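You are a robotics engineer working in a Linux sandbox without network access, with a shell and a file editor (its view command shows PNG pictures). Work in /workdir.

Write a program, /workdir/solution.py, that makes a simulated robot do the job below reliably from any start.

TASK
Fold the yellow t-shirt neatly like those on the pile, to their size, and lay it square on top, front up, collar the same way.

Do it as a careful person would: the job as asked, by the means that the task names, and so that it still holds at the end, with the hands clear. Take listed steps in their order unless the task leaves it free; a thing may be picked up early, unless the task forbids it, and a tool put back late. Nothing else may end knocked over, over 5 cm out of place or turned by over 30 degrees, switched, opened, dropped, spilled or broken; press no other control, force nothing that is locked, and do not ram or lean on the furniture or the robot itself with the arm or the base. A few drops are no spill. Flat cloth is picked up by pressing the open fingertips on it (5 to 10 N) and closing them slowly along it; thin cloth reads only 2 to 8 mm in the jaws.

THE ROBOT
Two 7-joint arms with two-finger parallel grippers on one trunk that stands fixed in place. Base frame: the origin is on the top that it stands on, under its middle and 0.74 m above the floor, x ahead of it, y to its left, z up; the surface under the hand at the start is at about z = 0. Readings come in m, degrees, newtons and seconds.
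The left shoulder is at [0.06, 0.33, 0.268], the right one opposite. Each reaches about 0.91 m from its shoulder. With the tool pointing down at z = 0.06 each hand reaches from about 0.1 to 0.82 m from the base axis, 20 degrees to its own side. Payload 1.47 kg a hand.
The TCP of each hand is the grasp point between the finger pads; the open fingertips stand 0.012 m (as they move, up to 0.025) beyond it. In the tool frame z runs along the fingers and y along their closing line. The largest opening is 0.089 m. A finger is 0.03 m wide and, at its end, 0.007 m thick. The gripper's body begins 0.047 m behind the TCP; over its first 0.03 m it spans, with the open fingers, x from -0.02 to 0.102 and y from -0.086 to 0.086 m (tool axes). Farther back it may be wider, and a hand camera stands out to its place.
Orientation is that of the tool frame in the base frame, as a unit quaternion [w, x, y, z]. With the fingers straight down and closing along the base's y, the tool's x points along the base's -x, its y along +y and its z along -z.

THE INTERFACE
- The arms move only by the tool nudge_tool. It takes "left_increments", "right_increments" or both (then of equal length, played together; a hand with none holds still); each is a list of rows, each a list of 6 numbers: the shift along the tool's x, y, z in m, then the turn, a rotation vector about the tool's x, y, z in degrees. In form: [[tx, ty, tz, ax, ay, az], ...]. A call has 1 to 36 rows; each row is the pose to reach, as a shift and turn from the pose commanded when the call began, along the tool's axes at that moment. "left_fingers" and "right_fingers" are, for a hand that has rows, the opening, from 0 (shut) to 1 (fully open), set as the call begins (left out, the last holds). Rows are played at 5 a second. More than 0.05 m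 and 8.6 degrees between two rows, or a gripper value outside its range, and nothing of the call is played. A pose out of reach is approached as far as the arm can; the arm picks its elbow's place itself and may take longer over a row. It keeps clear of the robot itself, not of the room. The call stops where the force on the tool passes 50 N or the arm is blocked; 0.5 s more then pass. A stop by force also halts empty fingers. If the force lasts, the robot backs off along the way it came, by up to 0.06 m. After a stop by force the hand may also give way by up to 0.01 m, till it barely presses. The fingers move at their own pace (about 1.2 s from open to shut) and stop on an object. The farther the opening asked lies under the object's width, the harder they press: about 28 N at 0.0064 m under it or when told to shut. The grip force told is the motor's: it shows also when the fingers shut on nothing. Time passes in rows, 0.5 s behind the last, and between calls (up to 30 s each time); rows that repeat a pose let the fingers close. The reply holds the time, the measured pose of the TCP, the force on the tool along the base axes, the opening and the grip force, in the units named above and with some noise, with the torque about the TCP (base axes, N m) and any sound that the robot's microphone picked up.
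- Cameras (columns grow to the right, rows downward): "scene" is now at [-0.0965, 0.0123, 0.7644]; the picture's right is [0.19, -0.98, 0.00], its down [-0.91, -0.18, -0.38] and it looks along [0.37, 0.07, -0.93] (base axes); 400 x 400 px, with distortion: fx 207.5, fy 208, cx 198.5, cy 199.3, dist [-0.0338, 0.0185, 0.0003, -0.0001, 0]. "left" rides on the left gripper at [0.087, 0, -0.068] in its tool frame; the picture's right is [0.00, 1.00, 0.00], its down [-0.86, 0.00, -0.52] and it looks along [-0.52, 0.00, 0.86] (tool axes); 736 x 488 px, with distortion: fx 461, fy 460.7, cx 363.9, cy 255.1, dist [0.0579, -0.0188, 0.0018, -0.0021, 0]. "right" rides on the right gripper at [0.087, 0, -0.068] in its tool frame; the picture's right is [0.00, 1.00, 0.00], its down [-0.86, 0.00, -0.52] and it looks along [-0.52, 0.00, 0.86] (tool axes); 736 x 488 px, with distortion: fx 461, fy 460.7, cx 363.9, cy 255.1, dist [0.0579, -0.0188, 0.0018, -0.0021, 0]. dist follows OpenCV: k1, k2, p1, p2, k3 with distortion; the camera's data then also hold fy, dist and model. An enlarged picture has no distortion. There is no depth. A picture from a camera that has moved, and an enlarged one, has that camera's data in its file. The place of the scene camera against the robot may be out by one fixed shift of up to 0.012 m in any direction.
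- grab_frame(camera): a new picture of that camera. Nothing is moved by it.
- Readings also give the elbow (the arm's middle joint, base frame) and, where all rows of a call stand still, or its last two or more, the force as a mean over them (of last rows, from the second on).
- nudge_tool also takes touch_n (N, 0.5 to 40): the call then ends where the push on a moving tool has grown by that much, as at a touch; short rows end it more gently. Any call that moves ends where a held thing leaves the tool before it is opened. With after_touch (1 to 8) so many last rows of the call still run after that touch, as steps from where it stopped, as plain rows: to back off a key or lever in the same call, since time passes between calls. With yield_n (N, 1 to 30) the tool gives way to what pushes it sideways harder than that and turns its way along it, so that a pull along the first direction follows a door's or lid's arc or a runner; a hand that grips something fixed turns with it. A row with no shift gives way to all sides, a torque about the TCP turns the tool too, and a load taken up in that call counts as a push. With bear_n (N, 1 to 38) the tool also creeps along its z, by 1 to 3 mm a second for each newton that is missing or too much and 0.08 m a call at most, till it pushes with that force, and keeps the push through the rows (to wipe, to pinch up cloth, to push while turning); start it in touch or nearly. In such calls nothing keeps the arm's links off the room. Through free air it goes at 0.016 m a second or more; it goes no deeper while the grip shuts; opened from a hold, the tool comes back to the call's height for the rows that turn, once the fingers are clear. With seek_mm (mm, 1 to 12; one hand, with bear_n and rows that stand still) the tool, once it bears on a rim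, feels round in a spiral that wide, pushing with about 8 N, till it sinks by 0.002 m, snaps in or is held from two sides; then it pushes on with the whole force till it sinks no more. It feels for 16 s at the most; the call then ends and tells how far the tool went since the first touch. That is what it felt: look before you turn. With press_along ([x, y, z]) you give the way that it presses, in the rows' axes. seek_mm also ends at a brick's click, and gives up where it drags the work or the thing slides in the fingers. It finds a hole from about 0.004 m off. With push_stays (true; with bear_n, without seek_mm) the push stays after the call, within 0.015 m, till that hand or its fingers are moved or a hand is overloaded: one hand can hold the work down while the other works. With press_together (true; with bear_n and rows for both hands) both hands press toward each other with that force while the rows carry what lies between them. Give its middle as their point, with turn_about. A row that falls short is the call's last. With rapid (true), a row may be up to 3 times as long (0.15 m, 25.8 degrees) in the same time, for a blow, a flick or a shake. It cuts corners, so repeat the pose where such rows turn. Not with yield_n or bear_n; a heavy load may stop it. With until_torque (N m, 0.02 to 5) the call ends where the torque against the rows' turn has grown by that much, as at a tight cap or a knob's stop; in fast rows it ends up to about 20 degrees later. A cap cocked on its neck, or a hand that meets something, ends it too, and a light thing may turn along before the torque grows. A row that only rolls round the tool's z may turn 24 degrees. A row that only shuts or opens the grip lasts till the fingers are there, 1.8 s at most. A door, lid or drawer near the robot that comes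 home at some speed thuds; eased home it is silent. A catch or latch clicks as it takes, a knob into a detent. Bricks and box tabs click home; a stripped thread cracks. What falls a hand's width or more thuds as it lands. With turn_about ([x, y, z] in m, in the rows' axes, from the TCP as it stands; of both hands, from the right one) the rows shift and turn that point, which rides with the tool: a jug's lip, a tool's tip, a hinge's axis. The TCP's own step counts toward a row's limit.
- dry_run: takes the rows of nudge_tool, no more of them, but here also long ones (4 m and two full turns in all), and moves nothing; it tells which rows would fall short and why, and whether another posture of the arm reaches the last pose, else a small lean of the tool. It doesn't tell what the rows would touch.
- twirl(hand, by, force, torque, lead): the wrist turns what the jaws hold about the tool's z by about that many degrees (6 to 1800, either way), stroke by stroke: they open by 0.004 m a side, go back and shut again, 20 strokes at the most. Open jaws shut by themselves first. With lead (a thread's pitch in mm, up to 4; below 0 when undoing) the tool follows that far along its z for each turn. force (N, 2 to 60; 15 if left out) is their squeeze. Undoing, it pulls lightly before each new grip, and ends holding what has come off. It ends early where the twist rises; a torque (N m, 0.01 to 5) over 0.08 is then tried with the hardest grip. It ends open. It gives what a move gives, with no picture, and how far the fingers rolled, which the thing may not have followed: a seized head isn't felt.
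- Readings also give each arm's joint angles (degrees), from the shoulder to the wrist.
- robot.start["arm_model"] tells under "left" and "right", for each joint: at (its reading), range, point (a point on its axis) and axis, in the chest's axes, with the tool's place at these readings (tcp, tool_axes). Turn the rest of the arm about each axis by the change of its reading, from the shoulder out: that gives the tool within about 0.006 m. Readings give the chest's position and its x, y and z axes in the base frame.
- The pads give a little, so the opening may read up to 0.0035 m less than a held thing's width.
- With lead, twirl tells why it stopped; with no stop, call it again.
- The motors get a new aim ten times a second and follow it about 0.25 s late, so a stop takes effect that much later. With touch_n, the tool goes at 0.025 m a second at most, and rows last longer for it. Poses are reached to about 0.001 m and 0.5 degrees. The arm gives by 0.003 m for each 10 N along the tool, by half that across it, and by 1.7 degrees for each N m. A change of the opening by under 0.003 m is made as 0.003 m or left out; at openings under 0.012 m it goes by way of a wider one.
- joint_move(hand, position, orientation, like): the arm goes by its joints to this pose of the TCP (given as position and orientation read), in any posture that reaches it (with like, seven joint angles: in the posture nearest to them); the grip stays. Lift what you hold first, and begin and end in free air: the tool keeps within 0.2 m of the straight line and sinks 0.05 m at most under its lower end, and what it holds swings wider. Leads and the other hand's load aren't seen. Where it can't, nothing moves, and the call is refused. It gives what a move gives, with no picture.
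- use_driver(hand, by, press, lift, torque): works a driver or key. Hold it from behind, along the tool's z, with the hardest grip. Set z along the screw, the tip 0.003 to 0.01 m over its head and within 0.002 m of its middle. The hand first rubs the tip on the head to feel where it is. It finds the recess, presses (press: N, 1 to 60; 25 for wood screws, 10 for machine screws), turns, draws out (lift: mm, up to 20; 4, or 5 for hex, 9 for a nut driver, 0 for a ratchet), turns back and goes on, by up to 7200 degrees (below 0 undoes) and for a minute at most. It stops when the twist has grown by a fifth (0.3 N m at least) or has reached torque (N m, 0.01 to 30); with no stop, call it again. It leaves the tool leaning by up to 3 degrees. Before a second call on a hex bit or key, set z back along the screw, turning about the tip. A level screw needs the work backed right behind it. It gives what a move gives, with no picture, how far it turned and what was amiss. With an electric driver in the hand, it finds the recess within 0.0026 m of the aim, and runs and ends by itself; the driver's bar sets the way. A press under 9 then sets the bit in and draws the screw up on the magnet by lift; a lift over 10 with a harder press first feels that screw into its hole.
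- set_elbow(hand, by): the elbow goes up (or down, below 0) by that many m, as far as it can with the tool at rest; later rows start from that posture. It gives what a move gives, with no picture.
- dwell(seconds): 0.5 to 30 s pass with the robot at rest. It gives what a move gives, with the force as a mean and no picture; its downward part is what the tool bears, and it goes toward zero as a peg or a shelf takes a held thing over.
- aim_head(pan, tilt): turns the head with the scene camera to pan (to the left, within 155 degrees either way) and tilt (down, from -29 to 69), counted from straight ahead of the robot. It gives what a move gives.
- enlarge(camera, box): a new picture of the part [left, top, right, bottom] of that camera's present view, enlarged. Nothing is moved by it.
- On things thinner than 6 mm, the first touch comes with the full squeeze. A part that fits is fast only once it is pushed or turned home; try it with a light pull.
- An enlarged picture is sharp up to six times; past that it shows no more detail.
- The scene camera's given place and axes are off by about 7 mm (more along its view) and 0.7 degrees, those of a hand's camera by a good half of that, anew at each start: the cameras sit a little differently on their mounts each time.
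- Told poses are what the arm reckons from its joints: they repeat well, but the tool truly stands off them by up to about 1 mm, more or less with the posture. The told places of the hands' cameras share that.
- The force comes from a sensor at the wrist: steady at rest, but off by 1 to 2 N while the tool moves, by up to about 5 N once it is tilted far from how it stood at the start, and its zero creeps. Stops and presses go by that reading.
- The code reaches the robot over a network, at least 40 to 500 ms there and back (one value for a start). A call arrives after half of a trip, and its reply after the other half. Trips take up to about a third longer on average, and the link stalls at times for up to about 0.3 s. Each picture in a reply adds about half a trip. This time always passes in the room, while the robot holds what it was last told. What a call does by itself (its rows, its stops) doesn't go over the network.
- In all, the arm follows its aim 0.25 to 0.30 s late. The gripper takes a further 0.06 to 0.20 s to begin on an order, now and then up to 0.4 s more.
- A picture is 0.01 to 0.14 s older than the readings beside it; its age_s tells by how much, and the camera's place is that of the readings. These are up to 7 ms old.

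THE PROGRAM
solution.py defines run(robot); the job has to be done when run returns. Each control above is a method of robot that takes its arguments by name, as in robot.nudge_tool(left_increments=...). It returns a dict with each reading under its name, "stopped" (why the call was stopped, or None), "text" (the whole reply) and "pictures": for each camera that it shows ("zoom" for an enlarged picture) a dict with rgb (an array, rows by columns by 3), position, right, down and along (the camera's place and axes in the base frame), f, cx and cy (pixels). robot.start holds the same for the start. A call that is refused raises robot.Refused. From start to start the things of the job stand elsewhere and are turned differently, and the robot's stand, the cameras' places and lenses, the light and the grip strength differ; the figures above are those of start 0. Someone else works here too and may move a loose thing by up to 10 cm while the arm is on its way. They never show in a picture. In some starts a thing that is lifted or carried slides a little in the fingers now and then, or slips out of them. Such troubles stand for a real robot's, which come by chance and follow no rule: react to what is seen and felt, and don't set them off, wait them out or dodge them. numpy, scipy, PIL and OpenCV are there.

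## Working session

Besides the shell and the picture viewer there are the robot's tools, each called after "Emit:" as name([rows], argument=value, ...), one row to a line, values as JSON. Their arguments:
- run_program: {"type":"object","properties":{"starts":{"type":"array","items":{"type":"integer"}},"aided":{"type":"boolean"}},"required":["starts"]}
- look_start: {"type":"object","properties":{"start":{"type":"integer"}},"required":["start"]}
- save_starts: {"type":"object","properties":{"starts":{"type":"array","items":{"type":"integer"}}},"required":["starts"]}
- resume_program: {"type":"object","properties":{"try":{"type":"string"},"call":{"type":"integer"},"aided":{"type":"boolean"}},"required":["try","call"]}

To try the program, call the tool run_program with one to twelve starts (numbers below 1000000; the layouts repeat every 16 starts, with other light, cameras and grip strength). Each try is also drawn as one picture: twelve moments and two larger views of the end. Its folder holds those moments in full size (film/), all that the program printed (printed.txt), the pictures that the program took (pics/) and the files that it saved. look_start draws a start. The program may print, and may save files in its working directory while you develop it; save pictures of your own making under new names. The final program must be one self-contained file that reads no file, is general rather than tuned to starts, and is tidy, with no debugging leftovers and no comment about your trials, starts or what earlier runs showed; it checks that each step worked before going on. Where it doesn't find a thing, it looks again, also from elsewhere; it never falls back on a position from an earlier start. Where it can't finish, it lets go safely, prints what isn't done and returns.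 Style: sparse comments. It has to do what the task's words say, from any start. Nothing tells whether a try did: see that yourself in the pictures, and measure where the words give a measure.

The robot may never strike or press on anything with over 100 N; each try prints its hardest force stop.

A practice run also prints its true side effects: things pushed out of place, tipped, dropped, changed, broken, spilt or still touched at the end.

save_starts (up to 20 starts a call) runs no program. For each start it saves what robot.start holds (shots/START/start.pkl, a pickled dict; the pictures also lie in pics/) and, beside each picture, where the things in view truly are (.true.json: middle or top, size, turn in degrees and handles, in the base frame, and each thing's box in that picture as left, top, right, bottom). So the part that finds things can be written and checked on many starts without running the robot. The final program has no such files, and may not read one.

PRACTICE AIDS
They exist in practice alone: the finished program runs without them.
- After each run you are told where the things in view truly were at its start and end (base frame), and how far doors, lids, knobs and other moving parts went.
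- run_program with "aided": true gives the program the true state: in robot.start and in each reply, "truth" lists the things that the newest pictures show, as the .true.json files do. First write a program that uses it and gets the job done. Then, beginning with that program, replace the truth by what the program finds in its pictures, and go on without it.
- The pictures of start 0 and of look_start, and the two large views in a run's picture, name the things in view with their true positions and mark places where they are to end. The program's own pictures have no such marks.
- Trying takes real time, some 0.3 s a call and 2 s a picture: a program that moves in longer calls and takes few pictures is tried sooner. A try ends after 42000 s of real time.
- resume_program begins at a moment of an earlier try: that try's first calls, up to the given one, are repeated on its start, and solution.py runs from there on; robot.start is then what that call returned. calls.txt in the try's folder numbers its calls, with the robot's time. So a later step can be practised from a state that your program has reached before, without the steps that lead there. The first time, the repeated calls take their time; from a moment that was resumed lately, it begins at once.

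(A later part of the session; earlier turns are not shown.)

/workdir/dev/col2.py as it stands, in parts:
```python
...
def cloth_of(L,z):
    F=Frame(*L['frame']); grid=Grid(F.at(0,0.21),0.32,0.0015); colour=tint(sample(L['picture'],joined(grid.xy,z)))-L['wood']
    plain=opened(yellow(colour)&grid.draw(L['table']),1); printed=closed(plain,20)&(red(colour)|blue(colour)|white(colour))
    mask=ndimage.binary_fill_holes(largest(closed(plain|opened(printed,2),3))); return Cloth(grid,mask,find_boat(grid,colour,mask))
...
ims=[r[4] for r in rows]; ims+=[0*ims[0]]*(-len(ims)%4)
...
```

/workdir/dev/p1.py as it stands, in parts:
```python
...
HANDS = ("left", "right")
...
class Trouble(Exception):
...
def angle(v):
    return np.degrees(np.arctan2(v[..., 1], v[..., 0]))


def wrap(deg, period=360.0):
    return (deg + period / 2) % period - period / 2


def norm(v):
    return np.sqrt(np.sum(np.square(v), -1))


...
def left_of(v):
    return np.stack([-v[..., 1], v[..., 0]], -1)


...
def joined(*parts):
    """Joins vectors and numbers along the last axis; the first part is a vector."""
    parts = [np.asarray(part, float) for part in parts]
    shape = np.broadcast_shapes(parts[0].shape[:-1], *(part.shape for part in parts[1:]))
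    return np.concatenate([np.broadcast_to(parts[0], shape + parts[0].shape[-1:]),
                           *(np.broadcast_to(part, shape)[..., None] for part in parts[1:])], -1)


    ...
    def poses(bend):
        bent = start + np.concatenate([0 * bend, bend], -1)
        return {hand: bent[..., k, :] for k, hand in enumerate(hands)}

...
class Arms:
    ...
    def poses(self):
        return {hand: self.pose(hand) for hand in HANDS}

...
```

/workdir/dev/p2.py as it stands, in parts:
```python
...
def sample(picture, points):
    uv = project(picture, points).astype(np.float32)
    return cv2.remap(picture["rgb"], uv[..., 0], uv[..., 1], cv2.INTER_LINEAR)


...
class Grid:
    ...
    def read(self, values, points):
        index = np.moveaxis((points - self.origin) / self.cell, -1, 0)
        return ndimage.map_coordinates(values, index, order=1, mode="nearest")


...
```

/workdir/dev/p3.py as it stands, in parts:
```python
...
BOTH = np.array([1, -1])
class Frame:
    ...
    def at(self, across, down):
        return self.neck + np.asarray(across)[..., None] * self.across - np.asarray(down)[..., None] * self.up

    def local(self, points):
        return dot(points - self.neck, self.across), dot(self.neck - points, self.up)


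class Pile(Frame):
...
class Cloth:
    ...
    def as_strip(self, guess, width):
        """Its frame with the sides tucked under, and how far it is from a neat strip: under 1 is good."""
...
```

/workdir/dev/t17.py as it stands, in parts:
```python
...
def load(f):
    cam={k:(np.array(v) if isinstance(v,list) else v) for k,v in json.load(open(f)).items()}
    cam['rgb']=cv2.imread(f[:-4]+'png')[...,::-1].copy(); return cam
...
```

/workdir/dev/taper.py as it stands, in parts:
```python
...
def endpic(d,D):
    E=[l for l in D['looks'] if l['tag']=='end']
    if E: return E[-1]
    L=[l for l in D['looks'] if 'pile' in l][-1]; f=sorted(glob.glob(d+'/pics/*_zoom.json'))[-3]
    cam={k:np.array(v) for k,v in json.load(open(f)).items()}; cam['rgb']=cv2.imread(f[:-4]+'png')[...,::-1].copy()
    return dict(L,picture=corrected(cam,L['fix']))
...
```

```bash
cd /workdir; timeout 550 python3 dev/taper.py 014 015 016 017 018 020 2>&1 | tail -90
```

```text
   14     0    44    45    52    63    44   158    -3    -0   -21   -27     1    -1     6    -0     8    17    17
   14     1    46    47    53    53    53   150    13    21    -0     3     2     1   -26    12    -5    36    24
   14    10    44    47    55    63    48   160   -20    -0    -2     0     2     0   -32    12    -1    12    23
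   14    11    45    46    79    63    47   154     7     2     0    -0     2    -0   -28    13    21    31    26
   14    12    48    49    81    71    54   143     3    -0     3     1    38    38   -41    17    16    26    30
   14    13    45    45    70    78    52   149    -1     0   -11   -10     0     0     1    12    13    16    23
   14    15    39    45    49    74    43   179    -1    -0   -11   -24     0     0     0     9     1    14    19
   14     3    48    47    85    73    46   144   -12    -0    -0    -0     1    -0   -16    28    10     4    18
   14     6    30    45    47    65    37   165     9    -0     4     0     2     0     1    24    -8    60    14
   14     7    44    48    74    64    45   155     2     1     9    -0     1     0    -0    18    13    57    15
   14     8    39    44    64    57    43   163     8    32     6     9    12    12   -12    14    11    31    22
   14     9    42    45    75    63    47   165   -14    18     4     0     6     6   -27    19    15    19    29
   15     0    40    44    68    54    44   128    13     0    12   -14     1    -0     6    15    12    17    17
/workdir/runs/015_start1 list index out of range
   15    10    34    34    67    61    35   125     0     0     7     0     0    -0   -37    26     8    12    23
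   15    12    44    38   101    90    44   133     7     0    24     0    43    43   -53    37    19    27    36
   15    13    38    39    54    47    39   129    19     0    19    -7     2     0     1     3    13    15    20
   15    14    36    44    82    81    55   131    -2     3     7    -0    17    17   -14    35    10    -4    27
   15    15    37    33    53    49    39   129    11     0    11   -21    14   -13     1     2    14    14    17
   15     3    38    42    55    58    44   127     7     1    13     0     3     1   -31    10     7     3    24
   15     5    29    37    54    53    34   128    13     0    14    -0     3     1   -31    15    10    12    24
   15     6    42    46    49    56    58   129    26   -20    16   -34     1     0    -3     5     2    60    14
/workdir/runs/015_start8 list index out of range
   15     9    41    45    63    55    44   134    11    13    17    -0    24    24   -39    14     9    19    30
   16    33    38    38    62    66    48   128    14    15    14     0     2    -0   -30    17     7    36    35
   16    34    43    44    61    55    48   128    16    17    14     0     2     0   -24    14     4    37    24
   16    40    44    45    82    70    52   127    13    25    14     2    10    10   -13    22    16    32    25
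   16    41    44    45    74    69    48   130    13     6    13     0    12     9   -41    11    19    18    25
   16    42    36    46    75    64    44   129    14     0    14     0     4     1   -42    14    26    13    26
   16    43    42    50    89    73    48   127    -8     2    -9    -5     2     0   -16    23    24    30    23
   16    44    46    51    79    74    49   123   -11     0    -9    -8     4     1   -22    24    10    27    24
   16    46    42    45    81    74    53   130     5     3    13    -0    12    12   -32    23    16    -5    27
   16    54    47    50    88    87    72   121     0    -1    -8     7     2    -1    -9    23    18    59    20
   16    55    47    51    94    84    70   123   -14     2   -14     1     0     0    -3    23    24    56    23
   16    63    38    40    73    71    41   122    -6    -4    -0   -20     4    -0     3    21    14    15    19
   16    70    41    47    71    75    65   121     0    -1   -12     2     0     0     5    12    18    59    16
   17    48    54    44    71    61    39   133    14     0    13    -9     1     0     5     1    15    17    19
   17    51    44    42    60    60    42   127    15     1    14     0     2    -0   -35    15     1     3    24
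   17    52    42    46    75    63    47   129    14     0    14    -0     3    -0   -29    13    21    30    20
   17    53    40    38    65    61    41   128    14     0    14    -0     2     0   -32    15    10    10    24
   17    56    46    43    74    68    41   131    12    25    14     1     9     9   -13     9    19    32    25
   17    59    52    46    74    65    38   121    -9     2   -11    -5     1    -0   -15    13     9    29    28
   17    60    47    49    79    70    46   124   -11     1   -10    -9     4     0   -24    25     7    26    27
   17    61    42    45    57    62    46   126    13     0    14    -2     0    -0     2     5    10    16    18
   17    62    42    42    62    72    48   135     4     7    14     0     9     9   -30    18     1    -6    25
   17    71    46    47   102   104    71   121    -9     8   -12     1     1     0    -3    30    26    56    15
   17    79    48    47    75    82    59   124    -7    -5    -1   -20     2    -0     1     8    18    16    19
   17    86    47    50    83    83    60   120     0    -1   -13     2     1     0    -2    25    11    59    15
   18   101    42    44    66    60    45   127    15    -0    14     0     2    -0   -32    20     5    10    25
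   18   102    42    47    66    57    46   121    14     0    14     0     2     2     2     4    20    59    15
   18   103    44    52    90    70    57   123    14    -0    14     0     4     4     2    28    18    56    18
   18   104    39    44    66    62    44   134    20    14    24     1    23    23   -16    13    15    31    20
   18   105    40    48    68    60    44   126    13    -0    13     0    19    17   -42    22     6    19    22
   18   107    47    49    71    66    48   127    14     0    14    -0     3     3   -24    11    14    30    27
   18   108    52    51    93    72    52   121    14    -3    14     0     5     2   -55    22    19    26    26
   18   109    39    44    62    65    45   128    13    -0    13    -2     1    -0     1     3    20    16    19
   18   110    29    43    67    61    45   138    15    -0    25    -0    18    18   -35    17    21    -6    27
   18   111    46    51    59    73    53   123    13     1    14    -9     8    -2     0    -1    14    14    22
   18   112    41    46    63    66    48   127    14    -0    12    -7     2    -2     6     7    14    17    20
   18   114    44    47    80    67    53   126    14     0    13    -0     5     5   -16    20    16    39    20
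   20   144    34    36    58    60    40   128    13    -1    13    -8     3    -3     5     7    17    16    19
   20   145    38    43    67    57    48   127    15     5    13     0    13    10   -31     7    22    37    25
   20   147    38    42    68    70    48   127    13     0    14    -0     2    -0   -35    13    18     7    15
   20   149    38    40    64    60    51   128    14    -0    13     0     1     0   -32     4    21    12    18
   20   150    39    41    96    74    51   121    14     0    14    -0     1     1     1    23    33    59    17
   20   151    45    44    76    71    53   120    14    -0    14     1     4     4     1    12    19    55    17
   20   152    31    42    68    77    58   129    22    12    26     0    26    26   -16    18    19    33    23
   20   153    35    31    61    59    41   129    12     6    20    -0    21    21   -42    18     8    19    28
   20   154    32    40    58    54    42   129    14    -0    14    -0     1     0   -42    16    10    12    24
   20   156    44    42    67    58    40   125    14     0    14    -1     4     2   -41    12    11    26    25
   20   157    31    45    64    63    52   130    13    -0    14    -0     1    -0     1    23     9    16    21
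   20   158    24    34    61    64    45   128    14    -0    18     0    18    18   -35    18    19    -7    32
  run start strS  strF  pkS   pkM   pkF   gap  toeH  yawH  toeE  yawE |y0|   y0  backH dHeld dOther view  time
[ 16.71  65.53  41.2   44.23  69.96  66.38  47.99 132.11   7.55   2.97   8.19  -3.     6.42   4.66 -17.82  15.41  13.35  25.07  22.28]
[ 1.98 52.01  5.63  4.45 12.59  9.94  7.73 12.57  9.86  7.76 10.71  7.58  8.74  9.42 17.31  8.17  7.43 18.33  4.9 ]
[ 0.19  0.21  0.    0.13  0.89  0.64  0.41 -0.34 -0.22  0.02 -0.03  0.41  0.27  0.33 -0.15  0.75  0.69  0.21  0.19]
```

```bash
cd /workdir; python3 dev/final_ends.py 021; cp /tmp/m.png /tmp/m021.png; python3 dev/final_ends.py 022; cp /tmp/m.png /tmp/m022.png
```

```text
160 pile 18.7x22.5 | packet 17.9 (16.9..18.7) x 22.8 | edges L -0.4 R -0.5 collar -0.7 fold +1.1 | widest beyond pile L +0.6 R -0.3 | collar off +0.9 | turn -3.4
161 pile 18.7x22.9 | packet 19.1 (17.3..20.0) x 24.0 | edges L +0.4 R -0.1 collar +0.4 fold +0.7 | widest beyond pile L +0.7 R +0.6 | collar off -0.3 | turn +4.4
162 pile 18.5x22.5 | packet 18.0 (17.0..18.5) x 23.7 | edges L -0.2 R -0.4 collar +0.7 fold +0.5 | widest beyond pile L +0.3 R +0.1 | collar off +0.6 | turn +1.4
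163 pile 19.0x22.9 | packet 17.1 (16.6..18.0) x 24.8 | edges L -0.5 R -1.4 collar +0.8 fold +1.0 | widest beyond pile L +0.7 R -1.3 | collar off +1.5 | turn -3.7
164 pile 18.6x22.4 | packet 18.1 (17.4..19.4) x 23.9 | edges L +0.2 R -0.7 collar +0.9 fold +0.7 | widest beyond pile L +0.7 R +0.1 | collar off +2.3 | turn -1.7
165 pile 18.8x22.8 | packet 19.0 (17.0..20.3) x 24.7 | edges L -0.2 R +0.4 collar +1.0 fold +0.9 | widest beyond pile L +0.3 R +1.3 | collar off +0.9 | turn +1.0
166 pile 19.1x22.7 | packet 18.6 (17.5..19.0) x 23.3 | edges L -0.8 R +0.4 collar -0.5 fold +1.0 | widest beyond pile L -0.7 R +1.4 | collar off -0.3 | turn +5.2
168 pile 18.7x22.6 | packet 19.0 (17.0..20.4) x 24.1 | edges L +0.6 R -0.2 collar +0.9 fold +0.6 | widest beyond pile L +0.9 R +0.8 | collar off +0.3 | turn +3.8
169 pile 18.6x22.5 | packet 19.2 (17.7..20.5) x 23.9 | edges L +0.7 R -0.1 collar +0.8 fold +0.7 | widest beyond pile L +1.6 R +0.6 | collar off +0.1 | turn +1.1
171 pile 19.2x23.2 | packet 19.6 (17.4..21.0) x 24.6 | edges L -0.0 R +0.4 collar +0.6 fold +0.8 | widest beyond pile L +0.3 R +1.4 | collar off -1.2 | turn +3.5
174 pile 19.1x23.0 | packet 19.5 (18.3..20.4) x 24.5 | edges L +0.0 R +0.3 collar +1.3 fold +0.2 | widest beyond pile L +0.6 R +0.9 | collar off +0.4 | turn +2.0
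175 pile 18.6x22.5 | packet 17.8 (17.1..19.5) x 23.9 | edges L -0.8 R -0.0 collar +0.0 fold +1.4 | widest beyond pile L -0.1 R +1.1 | collar off +0.9 | turn +0.0
177 pile 18.7x22.6 | packet 18.0 (16.3..19.7) x 23.4 | edges L -0.5 R -0.1 collar +0.5 fold +0.3 | widest beyond pile L +0.9 R +0.3 | collar off -1.0 | turn -0.1
179 pile 18.8x22.6 | packet 18.6 (16.6..20.4) x 25.2 | edges L -0.5 R +0.3 collar +1.6 fold +1.0 | widest beyond pile L -0.0 R +1.6 | collar off +0.2 | turn +2.7
183 pile 19.1x23.0 | packet 19.0 (17.6..19.5) x 24.6 | edges L +0.3 R -0.3 collar +0.3 fold +1.3 | widest beyond pile L +1.4 R -0.2 | collar off +1.5 | turn -0.3
184 pile 18.8x22.7 | packet 17.6 (16.3..19.5) x 24.1 | edges L -0.8 R -0.4 collar +1.1 fold +0.3 | widest beyond pile L +0.3 R +0.5 | collar off +0.3 | turn +1.5
185 pile 19.0x23.0 | packet 18.3 (16.7..19.4) x 24.3 | edges L -0.5 R -0.2 collar +1.1 fold +0.2 | widest beyond pile L +0.3 R +0.0 | collar off +0.7 | turn +0.6
186 pile 18.9x22.8 | packet 17.6 (16.1..18.7) x 25.6 | edges L -0.4 R -0.8 collar +1.7 fold +1.0 | widest beyond pile L +0.1 R -0.3 | collar off +0.8 | turn -1.3
188 pile 18.7x22.7 | packet 18.0 (15.9..20.6) x 24.2 | edges L +0.2 R -0.8 collar +1.0 fold +0.5 | widest beyond pile L +2.2 R +0.0 | collar off +0.1 | turn -2.7
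189 pile 18.8x22.6 | packet 18.5 (17.2..19.2) x 23.8 | edges L -0.1 R -0.2 collar -0.1 fold +1.3 | widest beyond pile L +0.7 R -0.2 | collar off +0.4 | turn -2.8
190 pile 19.2x22.9 | packet 19.0 (17.1..20.4) x 24.6 | edges L -0.5 R +0.3 collar +1.6 fold +0.1 | widest beyond pile L +0.0 R +1.2 | collar off +0.7 | turn +1.0
201 pile 18.9x23.0 | packet 18.7 (16.7..21.0) x 24.6 | edges L +0.5 R -0.8 collar +1.0 fold +0.6 | widest beyond pile L +2.0 R +0.3 | collar off +1.9 | turn -1.8
206 pile 18.8x22.7 | packet 17.9 (16.9..18.6) x 24.0 | edges L -0.8 R -0.1 collar +0.8 fold +0.4 | widest beyond pile L -0.5 R +0.6 | collar off -0.5 | turn +2.6
207 pile 18.4x22.2 | packet 17.4 (16.0..18.3) x 23.3 | edges L -0.2 R -0.8 collar -0.1 fold +1.2 | widest beyond pile L +0.6 R -0.5 | collar off +1.4 | turn -3.6
```

View /tmp/m021.png

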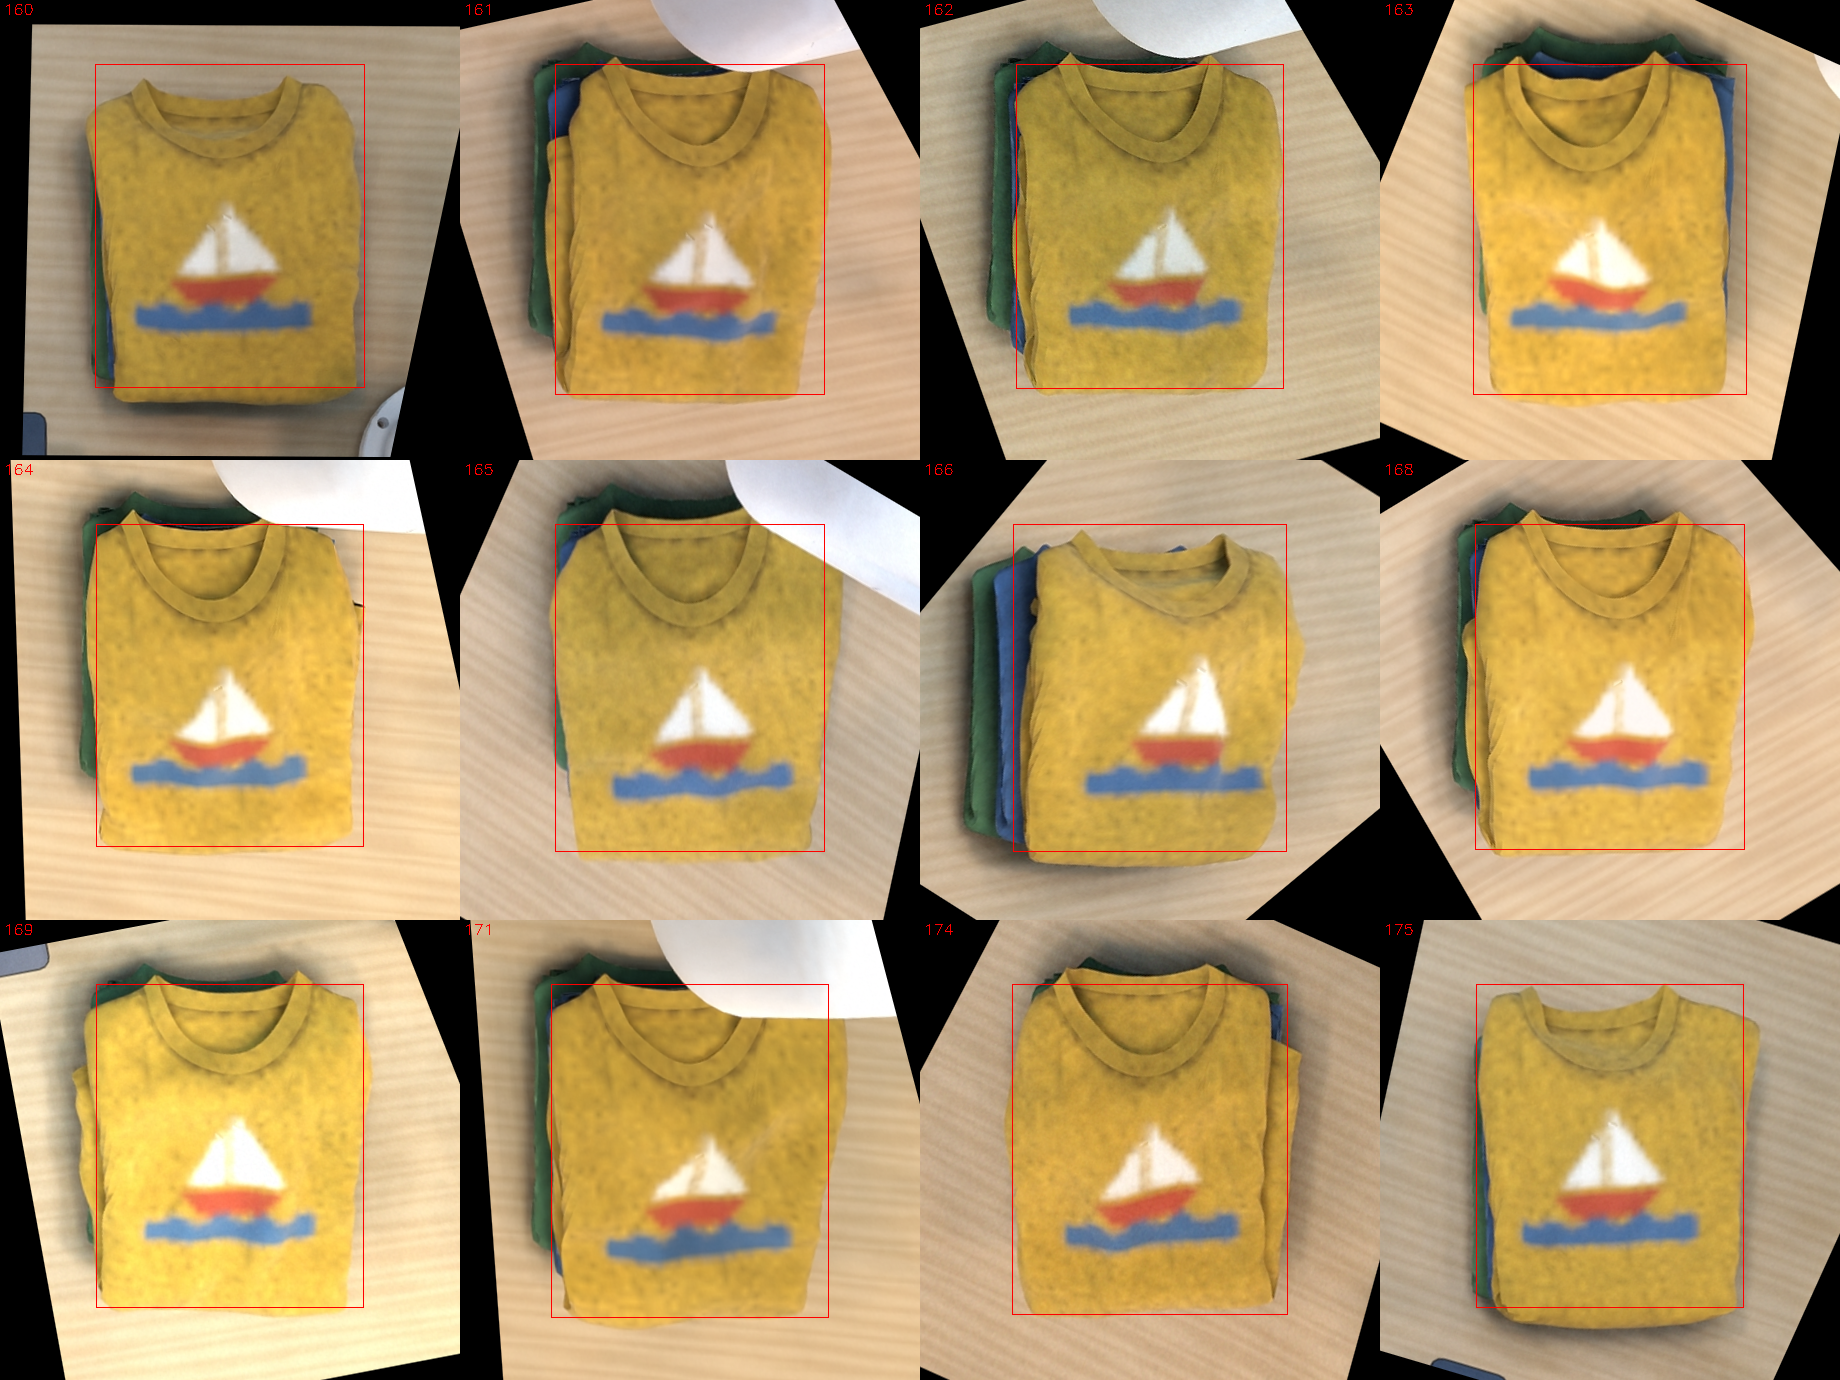

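View /tmp/m022.png

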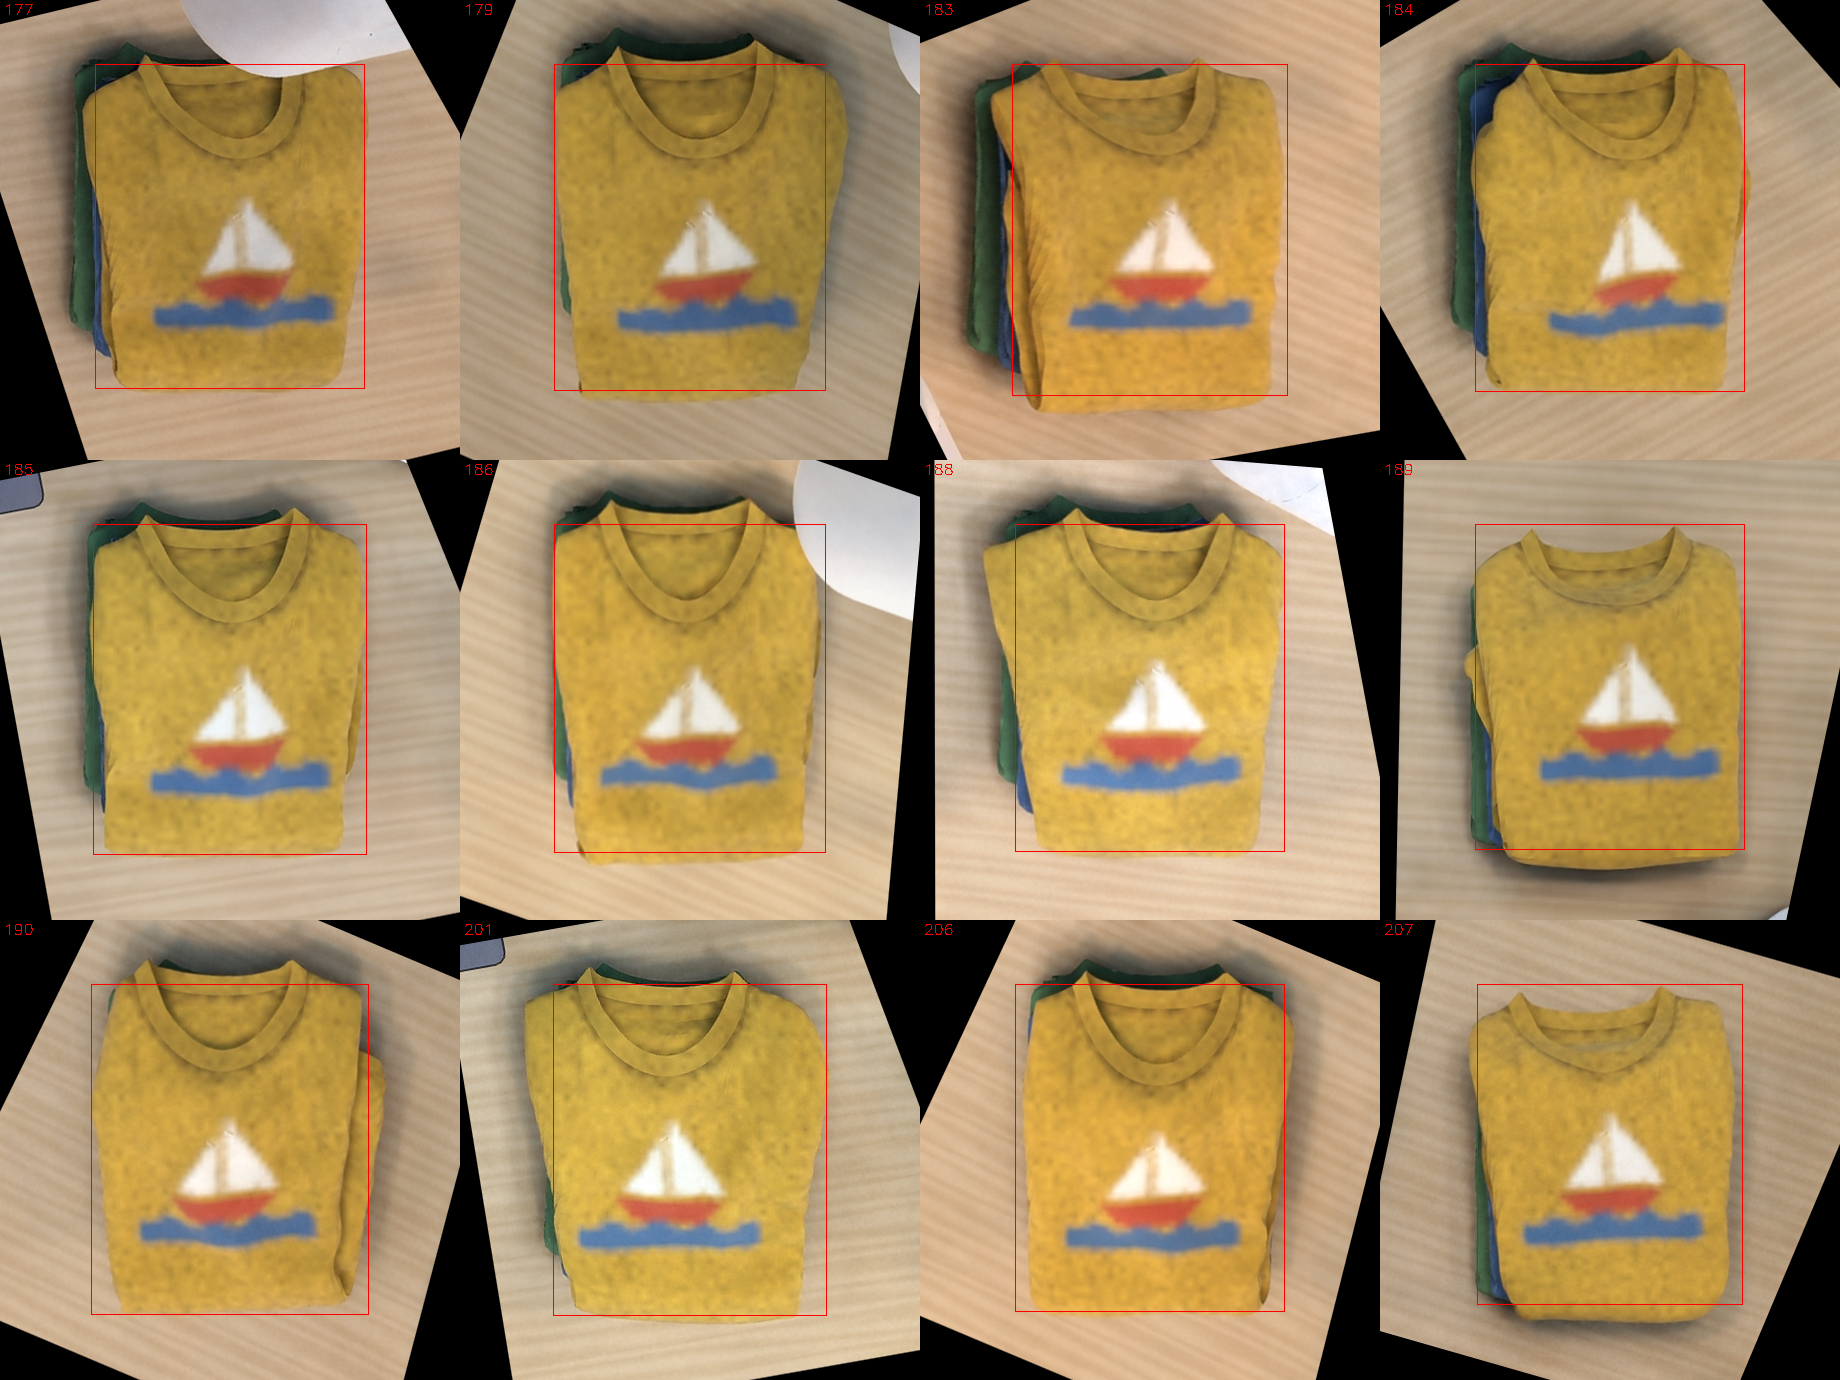

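```bash
cd /workdir; cat dev/endpics.py; cat dev/col2.py | head -40; cat dev/dbg.py; cat dev/mock.py | head -120
```

```text
"""endpics.py RUN: the last zoom pictures in the frame of the seen pile"""
import sys,pickle,glob,json,cv2,numpy as np
exec(''.join(open('/workdir/dev/'+f).read() for f in ('p1.py','p2.py','p3.py')))
S=460; ims=[]
for d in sorted(glob.glob('/workdir/runs/'+sys.argv[1]+'_*')):
    D=pickle.load(open(d+'/data.pkl','rb'))
    L=[l for l in D['looks'] if 'pile' in l][-1]
    zs=sorted(glob.glob(d+'/pics/*_zoom.json'))
    f=zs[-3] if 'not in sight' in open(d+'/printed.txt').read() else zs[-1]
    cam={k:np.array(v) for k,v in json.load(open(f)).items()}; cam['rgb']=cv2.imread(f[:-4]+'png')[...,::-1].copy()
    cam=corrected(cam,L['fix']); P=Pile(*L['pile'])
    half=0.16;c=0.115
    t=np.linspace(-half,half,S); U,V=np.meshgrid(-t,t+c)
    im=sample(cam,joined(P.at(U,V),0.062)).copy()
    px=lambda u,v:(int((half-u)/2/half*S),int((v-c+half)/2/half*S))
    cv2.rectangle(im,px(0.0945,0),px(-0.0945,0.229),(255,0,0),1)
    cv2.putText(im,d[-3:]+' %.3f %.3f'%(P.width,P.length),(3,14),0,0.5,(255,0,0),1); ims.append(im)
cols=4; ims+=[0*ims[0]]*(-len(ims)%cols)
cv2.imwrite('/tmp/m.png',np.vstack([np.hstack(ims[i:i+cols]) for i in range(0,len(ims),cols)])[...,::-1])
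import sys,pickle,glob,numpy as np
exec(''.join(open('/workdir/dev/'+f).read() for f in ('p1.py','p2.py','p3.py')))
np.set_printoptions(precision=1,suppress=True,linewidth=250)
class R: start=None
def poses(s):
    a=Arms(R,None); a.state=s; return np.array(list(a.poses().values()))
def cloth_of(L,z):
    F=Frame(*L['frame']); grid=Grid(F.at(0,0.21),0.32,0.0015); colour=tint(sample(L['picture'],joined(grid.xy,z)))-L['wood']
    plain=opened(yellow(colour)&grid.draw(L['table']),1); printed=closed(plain,20)&(red(colour)|blue(colour)|white(colour))
    mask=ndimage.binary_fill_holes(largest(closed(plain|opened(printed,2),3))); return Cloth(grid,mask,find_boat(grid,colour,mask))
rows=[]
for d in sorted(glob.glob('/workdir/runs/'+sys.argv[1]+'_*')):
    D=pickle.load(open(d+'/data.pkl','rb')); C=D['calls']
    L=[l for l in D['looks'] if l['tag']=='hem laid'][-1]; S=[l for l in D['looks'] if l['tag']=='strip'][-1]
    c=cloth_of(L,0.008); f,fl=c.as_flat(c.boat); Y=L['truth']['yellow']
    shut=[i for i,c_ in enumerate(C) if c_[1].get('left_fingers')==0 and c_[1].get('right_fingers')==0 and 'bear_n' in c_[1]]
    k=[i for i in shut if i<shut[-1]-5][-1]
    q=poses(C[k][2]); u,v=f.local(q[:,:2]); o=np.argmin(v); side=np.sign(u[o]); tn=f.local(np.array(Y['neck'][:2]))
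    s=cloth_of(S,0.012); g=s.as_strip(s.boat,0.189)[0]; sn=g.local(np.array(S['truth']['yellow']['neck'][:2]))[0]
    r=min(i for i,c_ in enumerate(C) if i>k and c_[1].get('left_fingers') and 'bear_n' not in c_[1]); e=poses(C[r-1][2])[o]
    hn=side*(g.local(e[:2])[0]-sn)
    N=480; U,V=np.meshgrid(np.linspace(0.16,-0.16,N),np.linspace(-0.03,0.13,N//2)); im=sample(L['picture'],joined(f.at(U,V),0.006)).copy()
    px=lambda a,b:(int((0.16-a)/0.32*N),int((b+0.03)/0.32*N))
    for t in (-1,1): cv2.rectangle(im,px(u[o]+t*0.02,v[o]-0.015),px(u[o]+t*0.027,v[o]+0.015),(255,0,0),1)
    cv2.circle(im,px(*tn),3,(0,150,0),-1); cv2.line(im,px(0,-0.03),px(0,-0.01),(0,0,255))
    row=1000*np.array([-side*sn,side*(u[o]-tn[0]),hn,v[o]-tn[1],C[k][2][HANDS[o]+'_width'],C[r-1][2][HANDS[o]+'_width'],-side*s.off_middle(g),-side*c.off_middle(f)])
    cv2.putText(im,"%s %+.0f"%(d[-2:],row[0]),(3,16),0,0.6,(255,0,0),2); rows.append((row[0],d[-2:],side,row,im))
rows.sort(key=lambda r:r[0]); print('offset away from held | pinch-neck before, after | down | w before, after | boat in strip, flat')
for r in rows: print(r[1],r[2],r[3])
R_=np.array([r[3] for r in rows]); print(R_.mean(0),R_.std(0)); np.set_printoptions(precision=2); print(np.corrcoef(R_.T)[0])
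ims=[r[4] for r in rows]; ims+=[0*ims[0]]*(-len(ims)%4)
cv2.imwrite('/tmp/m.png',np.vstack([np.hstack(ims[i:i+4]) for i in range(0,len(ims),4)])[...,::-1])


import time, json, pickle, traceback
_LOG = open("log.txt", "w"); _T0 = time.time(); CALLS = []; DATA = {"looks": [], "calls": CALLS}
np.set_printoptions(precision=3, suppress=True, linewidth=200)
def log(*a):
    print(*a, file=_LOG, flush=True)
def show(arms, tag):
    s = arms.state
    log("%s t=%.1f real=%.0f %s" % (tag, s["time_s"], time.time() - _T0, (s["stopped"] or "")[:130]))
    for h in HANDS:
        p = arms.pose(h)
        log("   %s %.3f %.3f %.3f h%.0f l(%.0f,%.0f) F%s w%.4f g%.0f q%s sw%.2f ex%.2f" % (h[0], *p, s[h + "_force"], s[h + "_width"], s[h + "_grip_force"], [int(q) for q in s[h + "_joint angles"]], arms.swivel(h), s[h + "_elbow"][0]))
def truth(state):
    return {t["name"].replace("folded ", "").split()[0]: t for t in state.get("truth", [])}
STARTS = {(257,192):0,(288,33):1,(373,3):2,(288,-124):3,(245,-19):4,(357,56):5,(294,-147):6,(196,-92):7,(304,-205):8,(211,-178):9,(281,13):10,(306,-14):11,(267,-53):12,(208,156):13,(288,-153):14,(291,259):15}
def which(state):
    c = truth(state)["yellow"]["centre"]
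    return min(STARTS.items(), key=lambda kv: abs(kv[0][0] - c[0] * 1000) + abs(kv[0][1] - c[1] * 1000))[1]
_call, _play = Arms.call, Arms.play
def call(self, name, **args):
    reply = _call(self, name, **args)
    self.n = getattr(self, "n", 0) + 1
    if "truth" in reply and reply["truth"]: self.truth = truth(reply)
    if "left_position" in reply: CALLS.append((name, args, {k: v for k, v in reply.items() if k not in ("pictures", "truth")}))
    if name in ("set_elbow", "joint_move"): show(self, "#%d %s %s" % (self.n, name, args["hand"]))
    if name == "nudge_tool":
        show(self, "#%d %s rows=%d" % (self.n, {k: round(v, 2) for k, v in args.items() if not k.endswith("increments")}, len(args.get("left_increments") or args.get("right_increments"))))
    return reply
def play(self, paths, opening=None, **options):
    count = len(next(iter(paths.values())))
    f = faults(self.table, {h: paths[h] if h in paths else np.tile(self.pose(h), (count, 1)) for h in HANDS})
    if f.max() > 0.006: log("   FAULTS", f.max(0), {h[0]: p[np.argmax(f.max(1))].round(2).tolist() for h, p in paths.items()})
    out = _play(self, paths, opening, **options)
    for h, p in paths.items():
        e = self.pose(h) - p[-1]
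        if "touch_n" not in options and (norm(e[:3]) > 0.005 or norm(e[3:]) > 3): log("   SHORT", h, e, " | ".join(x for x in self.state.get("text", "").split("\n") if not x.startswith(("left_", "right_", "time", "chest", "head", "truth")))[:400])
    return out
Arms.call, Arms.play = call, play
def keep(w, tag, picture=None, cloth=None, **more):
    Y = getattr(w.arms, "truth", {}).get("yellow")
    log("==", tag, "call", w.arms.n, Y, more)
    DATA["looks"].append(dict(tag=tag, picture=picture, truth=getattr(w.arms, "truth", None), fix=w.eyes.fix, wood=w.eyes.wood, table=w.table, scene=w.eyes.scene, outline=None if cloth is None else cloth.outline, **more))
    pickle.dump(DATA, open("data.pkl", "wb"))
_zoom = Eyes.zoom
def zoom(self, points):
    self.last = _zoom(self, points)
    return self.last
Eyes.zoom = zoom
def snap(w, tag="hang"):
    P = np.array([w.arms.pose(h)[:3] for h in HANDS]); m = P.mean(0)
    pts = np.vstack([joined(m[:2] + 0.2 * SQUARE, 0), P + (0, 0, 0.03)])
    keep(w, tag, w.eyes.zoom(pts))


TAGS = {"spread": "cuffs laid", "by_hem": "hem laid", "by_shoulders": "shoulders laid", "tuck": "strip"}
def see(w, last, frame):
    name = last and last.__name__
    if GHOST and last:
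        g = Grid(frame.at(0, 0.2), 0.4, 0.0015)
        shape = {"spread": np.array([(.21, .19), (.15, .435), (-.15, .435), (-.21, .19)]), "tuck": STRIP}.get(name, SHIRT)
        return Cloth(g, g.draw(frame.at(*shape.T)), frame)
    cloth = w.look()
    keep(w, TAGS.get(name, "start"), w.eyes.shirt, cloth, pile=(w.pile.neck, w.pile.heading, w.pile.width, w.pile.length), frame=None if frame is None else (frame.neck, frame.heading))
    if cloth.boat and last: log("FLAWS flat", cloth.as_flat(cloth.boat)[1], "strip", cloth.as_strip(cloth.boat, w.pile.width)[1])
    return cloth
def end(w):
    if GHOST: return
    P = w.pile
    w.eyes.look()
    keep(w, "end", w.eyes.zoom(joined(P.at(0, 0.11) + 0.17 * SQUARE, 0.05)), pile=(P.neck, P.heading, P.width, P.length))
_plan = Lay.plan
def plan(self, spots, lead):
    t = time.process_time(); p = _plan(self, spots, lead)
    log("PLAN cost %.3f" % p.cost, p.line, {h: int(o) for h, o in p.offsets.items()}, p.frame.neck, p.frame.heading, p.facing, "crowd %.3f" % self.costs[np.argmin(norm(self.frames.neck - p.frame.neck) + abs(self.frames.heading - p.frame.heading))], "cpu %.1f" % (time.process_time() - t))
    return p
Lay.plan = plan
_moved = Eyes.moved
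def moved(self, test, z):
    if GHOST: return False
    m = _moved(self, test, z)
    if m: log("MOVED", test.__name__)
    if test is blue:
        P = np.array([self.arms.pose(h)[:3] for h in HANDS]); m0 = P.mean(0)
        DATA["looks"].append(dict(tag="hang stack", picture=self.zoom(np.vstack([joined(m0[:2] + 0.13 * SQUARE, 0.06), P + (0, 0, 0.03)])), truth=getattr(self.arms, "truth", None)))
    return m
Eyes.moved = moved
_cloth = Eyes.cloth
def cloth(self, *a):
    c = _cloth(self, *a); self.shirt = self.last
    return c
Eyes.cloth = cloth
_tauten = Worker.tauten
def tauten(self, most, step):
    a = self.line()[4]; f = self.arms.force("right") - self.arms.force("left")
    b = _tauten(self, most, step)
    log("TAUT from %.3f to %.3f pull %.1f" % (a, b, dot((self.arms.force("right") - self.arms.force("left") - f)[:2], unit(self.line()[3] + 90)) / 2))
    return b
Worker.tauten = tauten
import sys,pickle,os
os.chdir('/workdir/dev'); FLOOR=0.0
src=''.join(open(f).read() for f in ('p1.py','p2.py','p3.py','p4.py','p5.py','p6.py','dbg.py',sys.argv[1],'ghost.py'))
L=pickle.load(open('layouts.pkl','rb')); os.chdir('/tmp'); exec(compile(src,'sol','exec'))
class Robot:
    class Refused(Exception): pass
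    def __init__(s,n):
        s.start=pickle.load(open(f'/workdir/shots/{n}/start.pkl','rb')); s.start.setdefault('stopped',None); s.s=dict(s.start)
        s.start['truth']=[L[n]['Y']]; s.tw={h:SIDE[h]*s.s[h+'_joint angles'][6] for h in HANDS}
    def aim_head(s,**k): return s.s
    def joint_move(s,hand,position,orientation,like):
        s.s=dict(s.s); s.s[hand+'_position']=position; s.s[hand+'_orientation']=orientation; s.s[hand+'_joint angles']=like; s.s['time_s']+=3.5
        return s.s
    def nudge_tool(s,**k):
        s.s=dict(s.s); a=Arms(s,None); a.state=s.s
        for h in HANDS:
            rows=k.get(h+'_increments')
            if not rows: continue
            assert len(rows)<=36
            p,R=a.frame(h); lp,lR=p,R; head=a.pose(h)[3]
            for r in rows:
                q,Q=p+R.apply(r[:3]),R*Rotation.from_rotvec(r[3:],degrees=True)
                assert norm(q-lp)<=0.05 and np.degrees((lR.inv()*Q).magnitude())<=8.6,(norm(q-lp),np.degrees((lR.inv()*Q).magnitude()))
                lp,lR=q,Q; head+=wrap(angle(Q.apply([1,0,0]))-head)
            x,y,z,w=Q.as_quat(); s.s[h+'_position']=q; s.s[h+'_orientation']=[w,x,y,z]; s.s[h+'_joint angles']=[0]*6+[SIDE[h]*(head-azimuth(h,q))]; n=len(rows)
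        s.s['time_s']+=0.2*n+0.7
        return s.s
Arms.swivel=lambda s,h:0.0
for n in map(int,sys.argv[2:]):
    l=L[n]; _LOG=open(f'/tmp/mock{n}.txt','w'); t0=time.time()
    def set_up(w):
        w.arms.table=l['table']; w.park(); w.eyes.scene={'position':np.array([-.083,0,.77])}; w.eyes.last=w.eyes.shirt=None
    def look(w):
        w.pile=Pile(l['pile']+0.1145*unit(l['p']),l['p'],0.189,0.229); c=np.array(l['Y']['centre'][:2]); a,b=(np.array(p[:2]) for p in l['Y']['own_corners'][2:])
        e=unit(angle(b-a)+10); g=Grid(c,0.2,0.0015); return Cloth(g,g.draw(np.array([c+.12*e,c+.09*left_of(e),c-.125*e,c-.09*left_of(e)])),None)
    Worker.set_up=set_up; Job.mock_look=look; Eyes.carved=lambda s,c,h:c
    CALLS.clear(); DATA["frames"]=[]; r=Robot(n); run(r); pickle.dump(DATA['frames'],open(f'/tmp/frames{n}.pkl','wb')); _LOG.close(); txt=open(f'/tmp/mock{n}.txt').read()
    print(n,'sim %.0f cpu %.0f'%(r.s['time_s'],time.time()-t0)); lines=txt.splitlines()
    for i,x in enumerate(lines):
        if 'PLAN' in x or 'STEP' in x: print('  ',x,end='' if 'STEP' in x else '\n')
        if 'FAULTS' in x: print('  ',x,lines[i+1][:50])
    worst=max((norm(a.pose(h)[4:]),h,i) for i,c in enumerate(CALLS) for a in [Arms(r,None)] if not setattr(a,"state",c[2]) for h in HANDS); print("   WORST lean %.0f %s %d"%worst)
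    C=CALLS; k=max(i for i,c in enumerate(C) if c[1].get('left_fingers')==0); s=''
    for c in C[k:]:
        if c[0]!='nudge_tool': continue
        a=Arms(r,None); a.state=c[2]; q=np.array(list(a.poses().values())); a=(q[0,:2]-q[1,:2]); a/=norm(a); up=-left_of(a); yaw=wrap(q[:,3]-angle(a),180)
        s+='|z%.2f o %d %d b %d %d y %d %d'%(q[0,2],q[0,4:]@a,-q[1,4:]@a,*(q[:,4:]@up),*yaw)
        if c[1].get('left_fingers'): break
    print('   LEANS',s)
    if 'Traceback' in txt: print(txt[txt.index('Traceback'):])
```

```bash
cd /workdir; cat > dev/t18.py <<'EOF'
"""t18.py RUN_START...: end views with the hands' yaw and toe at the last pinch and in the hang"""
import sys,pickle,glob,json,numpy as np
exec(open('/workdir/dev/taper.py').read().split("rows=[]\nfor run")[0])
S=400; ims=[]
for name in sys.argv[1:]:
    d='/workdir/runs/%s_start%s'%tuple(name.split('/'))
    D=pickle.load(open(d+'/data.pkl','rb')); C=D['calls']; E=endpic(d,D); P=Pile(*E['pile'])
    St=[l for l in D['looks'] if l['tag']=='strip'][-1]; s=cloth_of(St,0.01); g=s.as_strip(s.boat,0.189)[0]
    shut=[i for i,c_ in enumerate(C) if (c_[1].get('left_fingers')==0 or c_[1].get('right_fingers')==0) and 'bear_n' in c_[1]]
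    k=shut[-1]; r=min(i for i,c_ in enumerate(C) if i>k and c_[1].get('left_fingers'))
    q0=poses(C[k][2]); o=np.argsort(-g.local(q0[:,:2])[0]); q0=q0[o]
    hang=[poses(c_[2])[o] for c_ in C[k+1:r] if c_[0]=='nudge_tool']; q1=[q for q in hang if q[0,2]>0.28][-1]; q2=hang[-1]
    def feats(q):
        a=q[0,:2]-q[1,:2]; a/=norm(a); ahead=left_of(a)
        return -BOTH*(q[:,4:]@a), wrap(q[:,3]-angle(a),180), q[:,4:]@ahead
    half=0.15; t=np.linspace(-half,half,S); U,V=np.meshgrid(-t,t+0.115)
    im=sample(E['picture'],joined(P.at(U,V),0.062)).copy()
    px=lambda u,v:(int((half-u)/2/half*S),int((v-0.115+half)/2/half*S))
    cv2.rectangle(im,px(0.0945,0),px(-0.0945,0.229),(255,0,0),1)
    cv2.putText(im,name,(3,14),0,0.5,(255,0,0),1); ims.append(im)
    print(name,[HANDS[i][0] for i in o],'down',1000*g.local(q0[:,:2])[1],*['| toe %s yaw %s back %s'%tuple(np.round(f).astype(int) for f in feats(q)) for q in (q0,q1,q2)])
cols=4; ims+=[0*ims[0]]*(-len(ims)%cols)
cv2.imwrite('/tmp/m.png',np.vstack([np.hstack(ims[i:i+cols]) for i in range(0,len(ims),cols)])[...,::-1])
EOF
python3 dev/t18.py 015/14 016/46 017/62 018/110 020/158 016/33 016/34 020/145 016/40 017/56 018/104 020/152 016/41 018/105 020/153 015/9
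```

```text
015/14 ['r', 'l'] down [230.6 235.4] | toe [ 14 -16] yaw [  3 -14] back [-1  4] | toe [ 6 -9] yaw [  3 -17] back [  0 -11] | toe [3 3] yaw [  3 -14] back [0 0]
016/46 ['r', 'l'] down [239.9 240.7] | toe [ 11 -11] yaw [  1 -11] back [0 3] | toe [ 7 -2] yaw [  1 -13] back [  0 -29] | toe [7 6] yaw [  1 -11] back [ 0 -4]
017/62 ['r', 'l'] down [238.9 240.2] | toe [ 10 -11] yaw [ 1 -8] back [0 2] | toe [ 7 -3] yaw [  1 -15] back [  0 -28] | toe [7 7] yaw [ 1 -7] back [ 0 -1]
018/110 ['r', 'l'] down [237.8 242.2] | toe [ 11 -11] yaw [  1 -17] back [0 5] | toe [17 -4] yaw [  0 -18] back [ -1 -28] | toe [17  6] yaw [  1 -17] back [-1 -2]
020/158 ['r', 'l'] down [239.  240.8] | toe [ 11 -10] yaw [  1 -17] back [0 4] | toe [17 -3] yaw [  0 -18] back [ -2 -29] | toe [18  0] yaw [  1 -17] back [ -1 -22]
016/33 ['r', 'l'] down [238.  239.5] | toe [0 0] yaw [1 1] back [0 1] | toe [6 8] yaw [17  2] back [ -1 -29] | toe [7 7] yaw [0 1] back [ 0 -1]
016/34 ['r', 'l'] down [237.  239.8] | toe [0 0] yaw [1 1] back [0 0] | toe [8 8] yaw [18  1] back [  1 -25] | toe [7 7] yaw [1 0] back [ 0 -3]
020/145 ['r', 'l'] down [237.9 240.2] | toe [1 1] yaw [11  2] back [0 1] | toe [8 8] yaw [17  2] back [ -1 -29] | toe [7 8] yaw [11  1] back [-1 -3]
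016/40 ['r', 'l'] down [239.7 240.9] | toe [ 11 -11] yaw [ 1 -9] back [0 2] | toe [6 6] yaw [26 -9] back [-2 -9] | toe [7 7] yaw [  2 -10] back [ 0 -1]
017/56 ['r', 'l'] down [237.9 241. ] | toe [10 -9] yaw [ 1 -8] back [0 2] | toe [6 6] yaw [27 -8] back [-3 -9] | toe [7 7] yaw [ 2 -9] back [ 0 -1]
018/104 ['r', 'l'] down [238.9 241. ] | toe [  9 -10] yaw [ 14 -10] back [-2  2] | toe [13  6] yaw [ 27 -10] back [-6 -9] | toe [16  7] yaw [ 14 -10] back [ 0 -1]
020/152 ['r', 'l'] down [236.5 240.3] | toe [ 12 -13] yaw [ 14 -12] back [-3  3] | toe [16  5] yaw [ 26 -13] back [-6 -9] | toe [19  6] yaw [ 14 -12] back [-3 -3]
016/41 ['r', 'l'] down [236.9 242.9] | toe [0 1] yaw [10  2] back [0 1] | toe [6 8] yaw [17  2] back [ -3 -38] | toe [7 7] yaw [10  1] back [-1  0]
018/105 ['r', 'l'] down [238.4 240.3] | toe [0 1] yaw [18  1] back [0 0] | toe [6 8] yaw [17  1] back [ -3 -39] | toe [7 8] yaw [18  2] back [-2  0]
020/153 ['r', 'l'] down [238.8 239.3] | toe [ 7 -7] yaw [ 11 -10] back [-1  2] | toe [12  1] yaw [ 17 -10] back [ -5 -36] | toe [14  6] yaw [ 10 -10] back [-1 -4]
015/9 ['r', 'l'] down [231.  234.8] | toe [ 15 -17] yaw [  9 -14] back [-2  5] | toe [9 0] yaw [ 22 -14] back [ -2 -34] | toe [8 7] yaw [  9 -14] back [-1 -2]
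```

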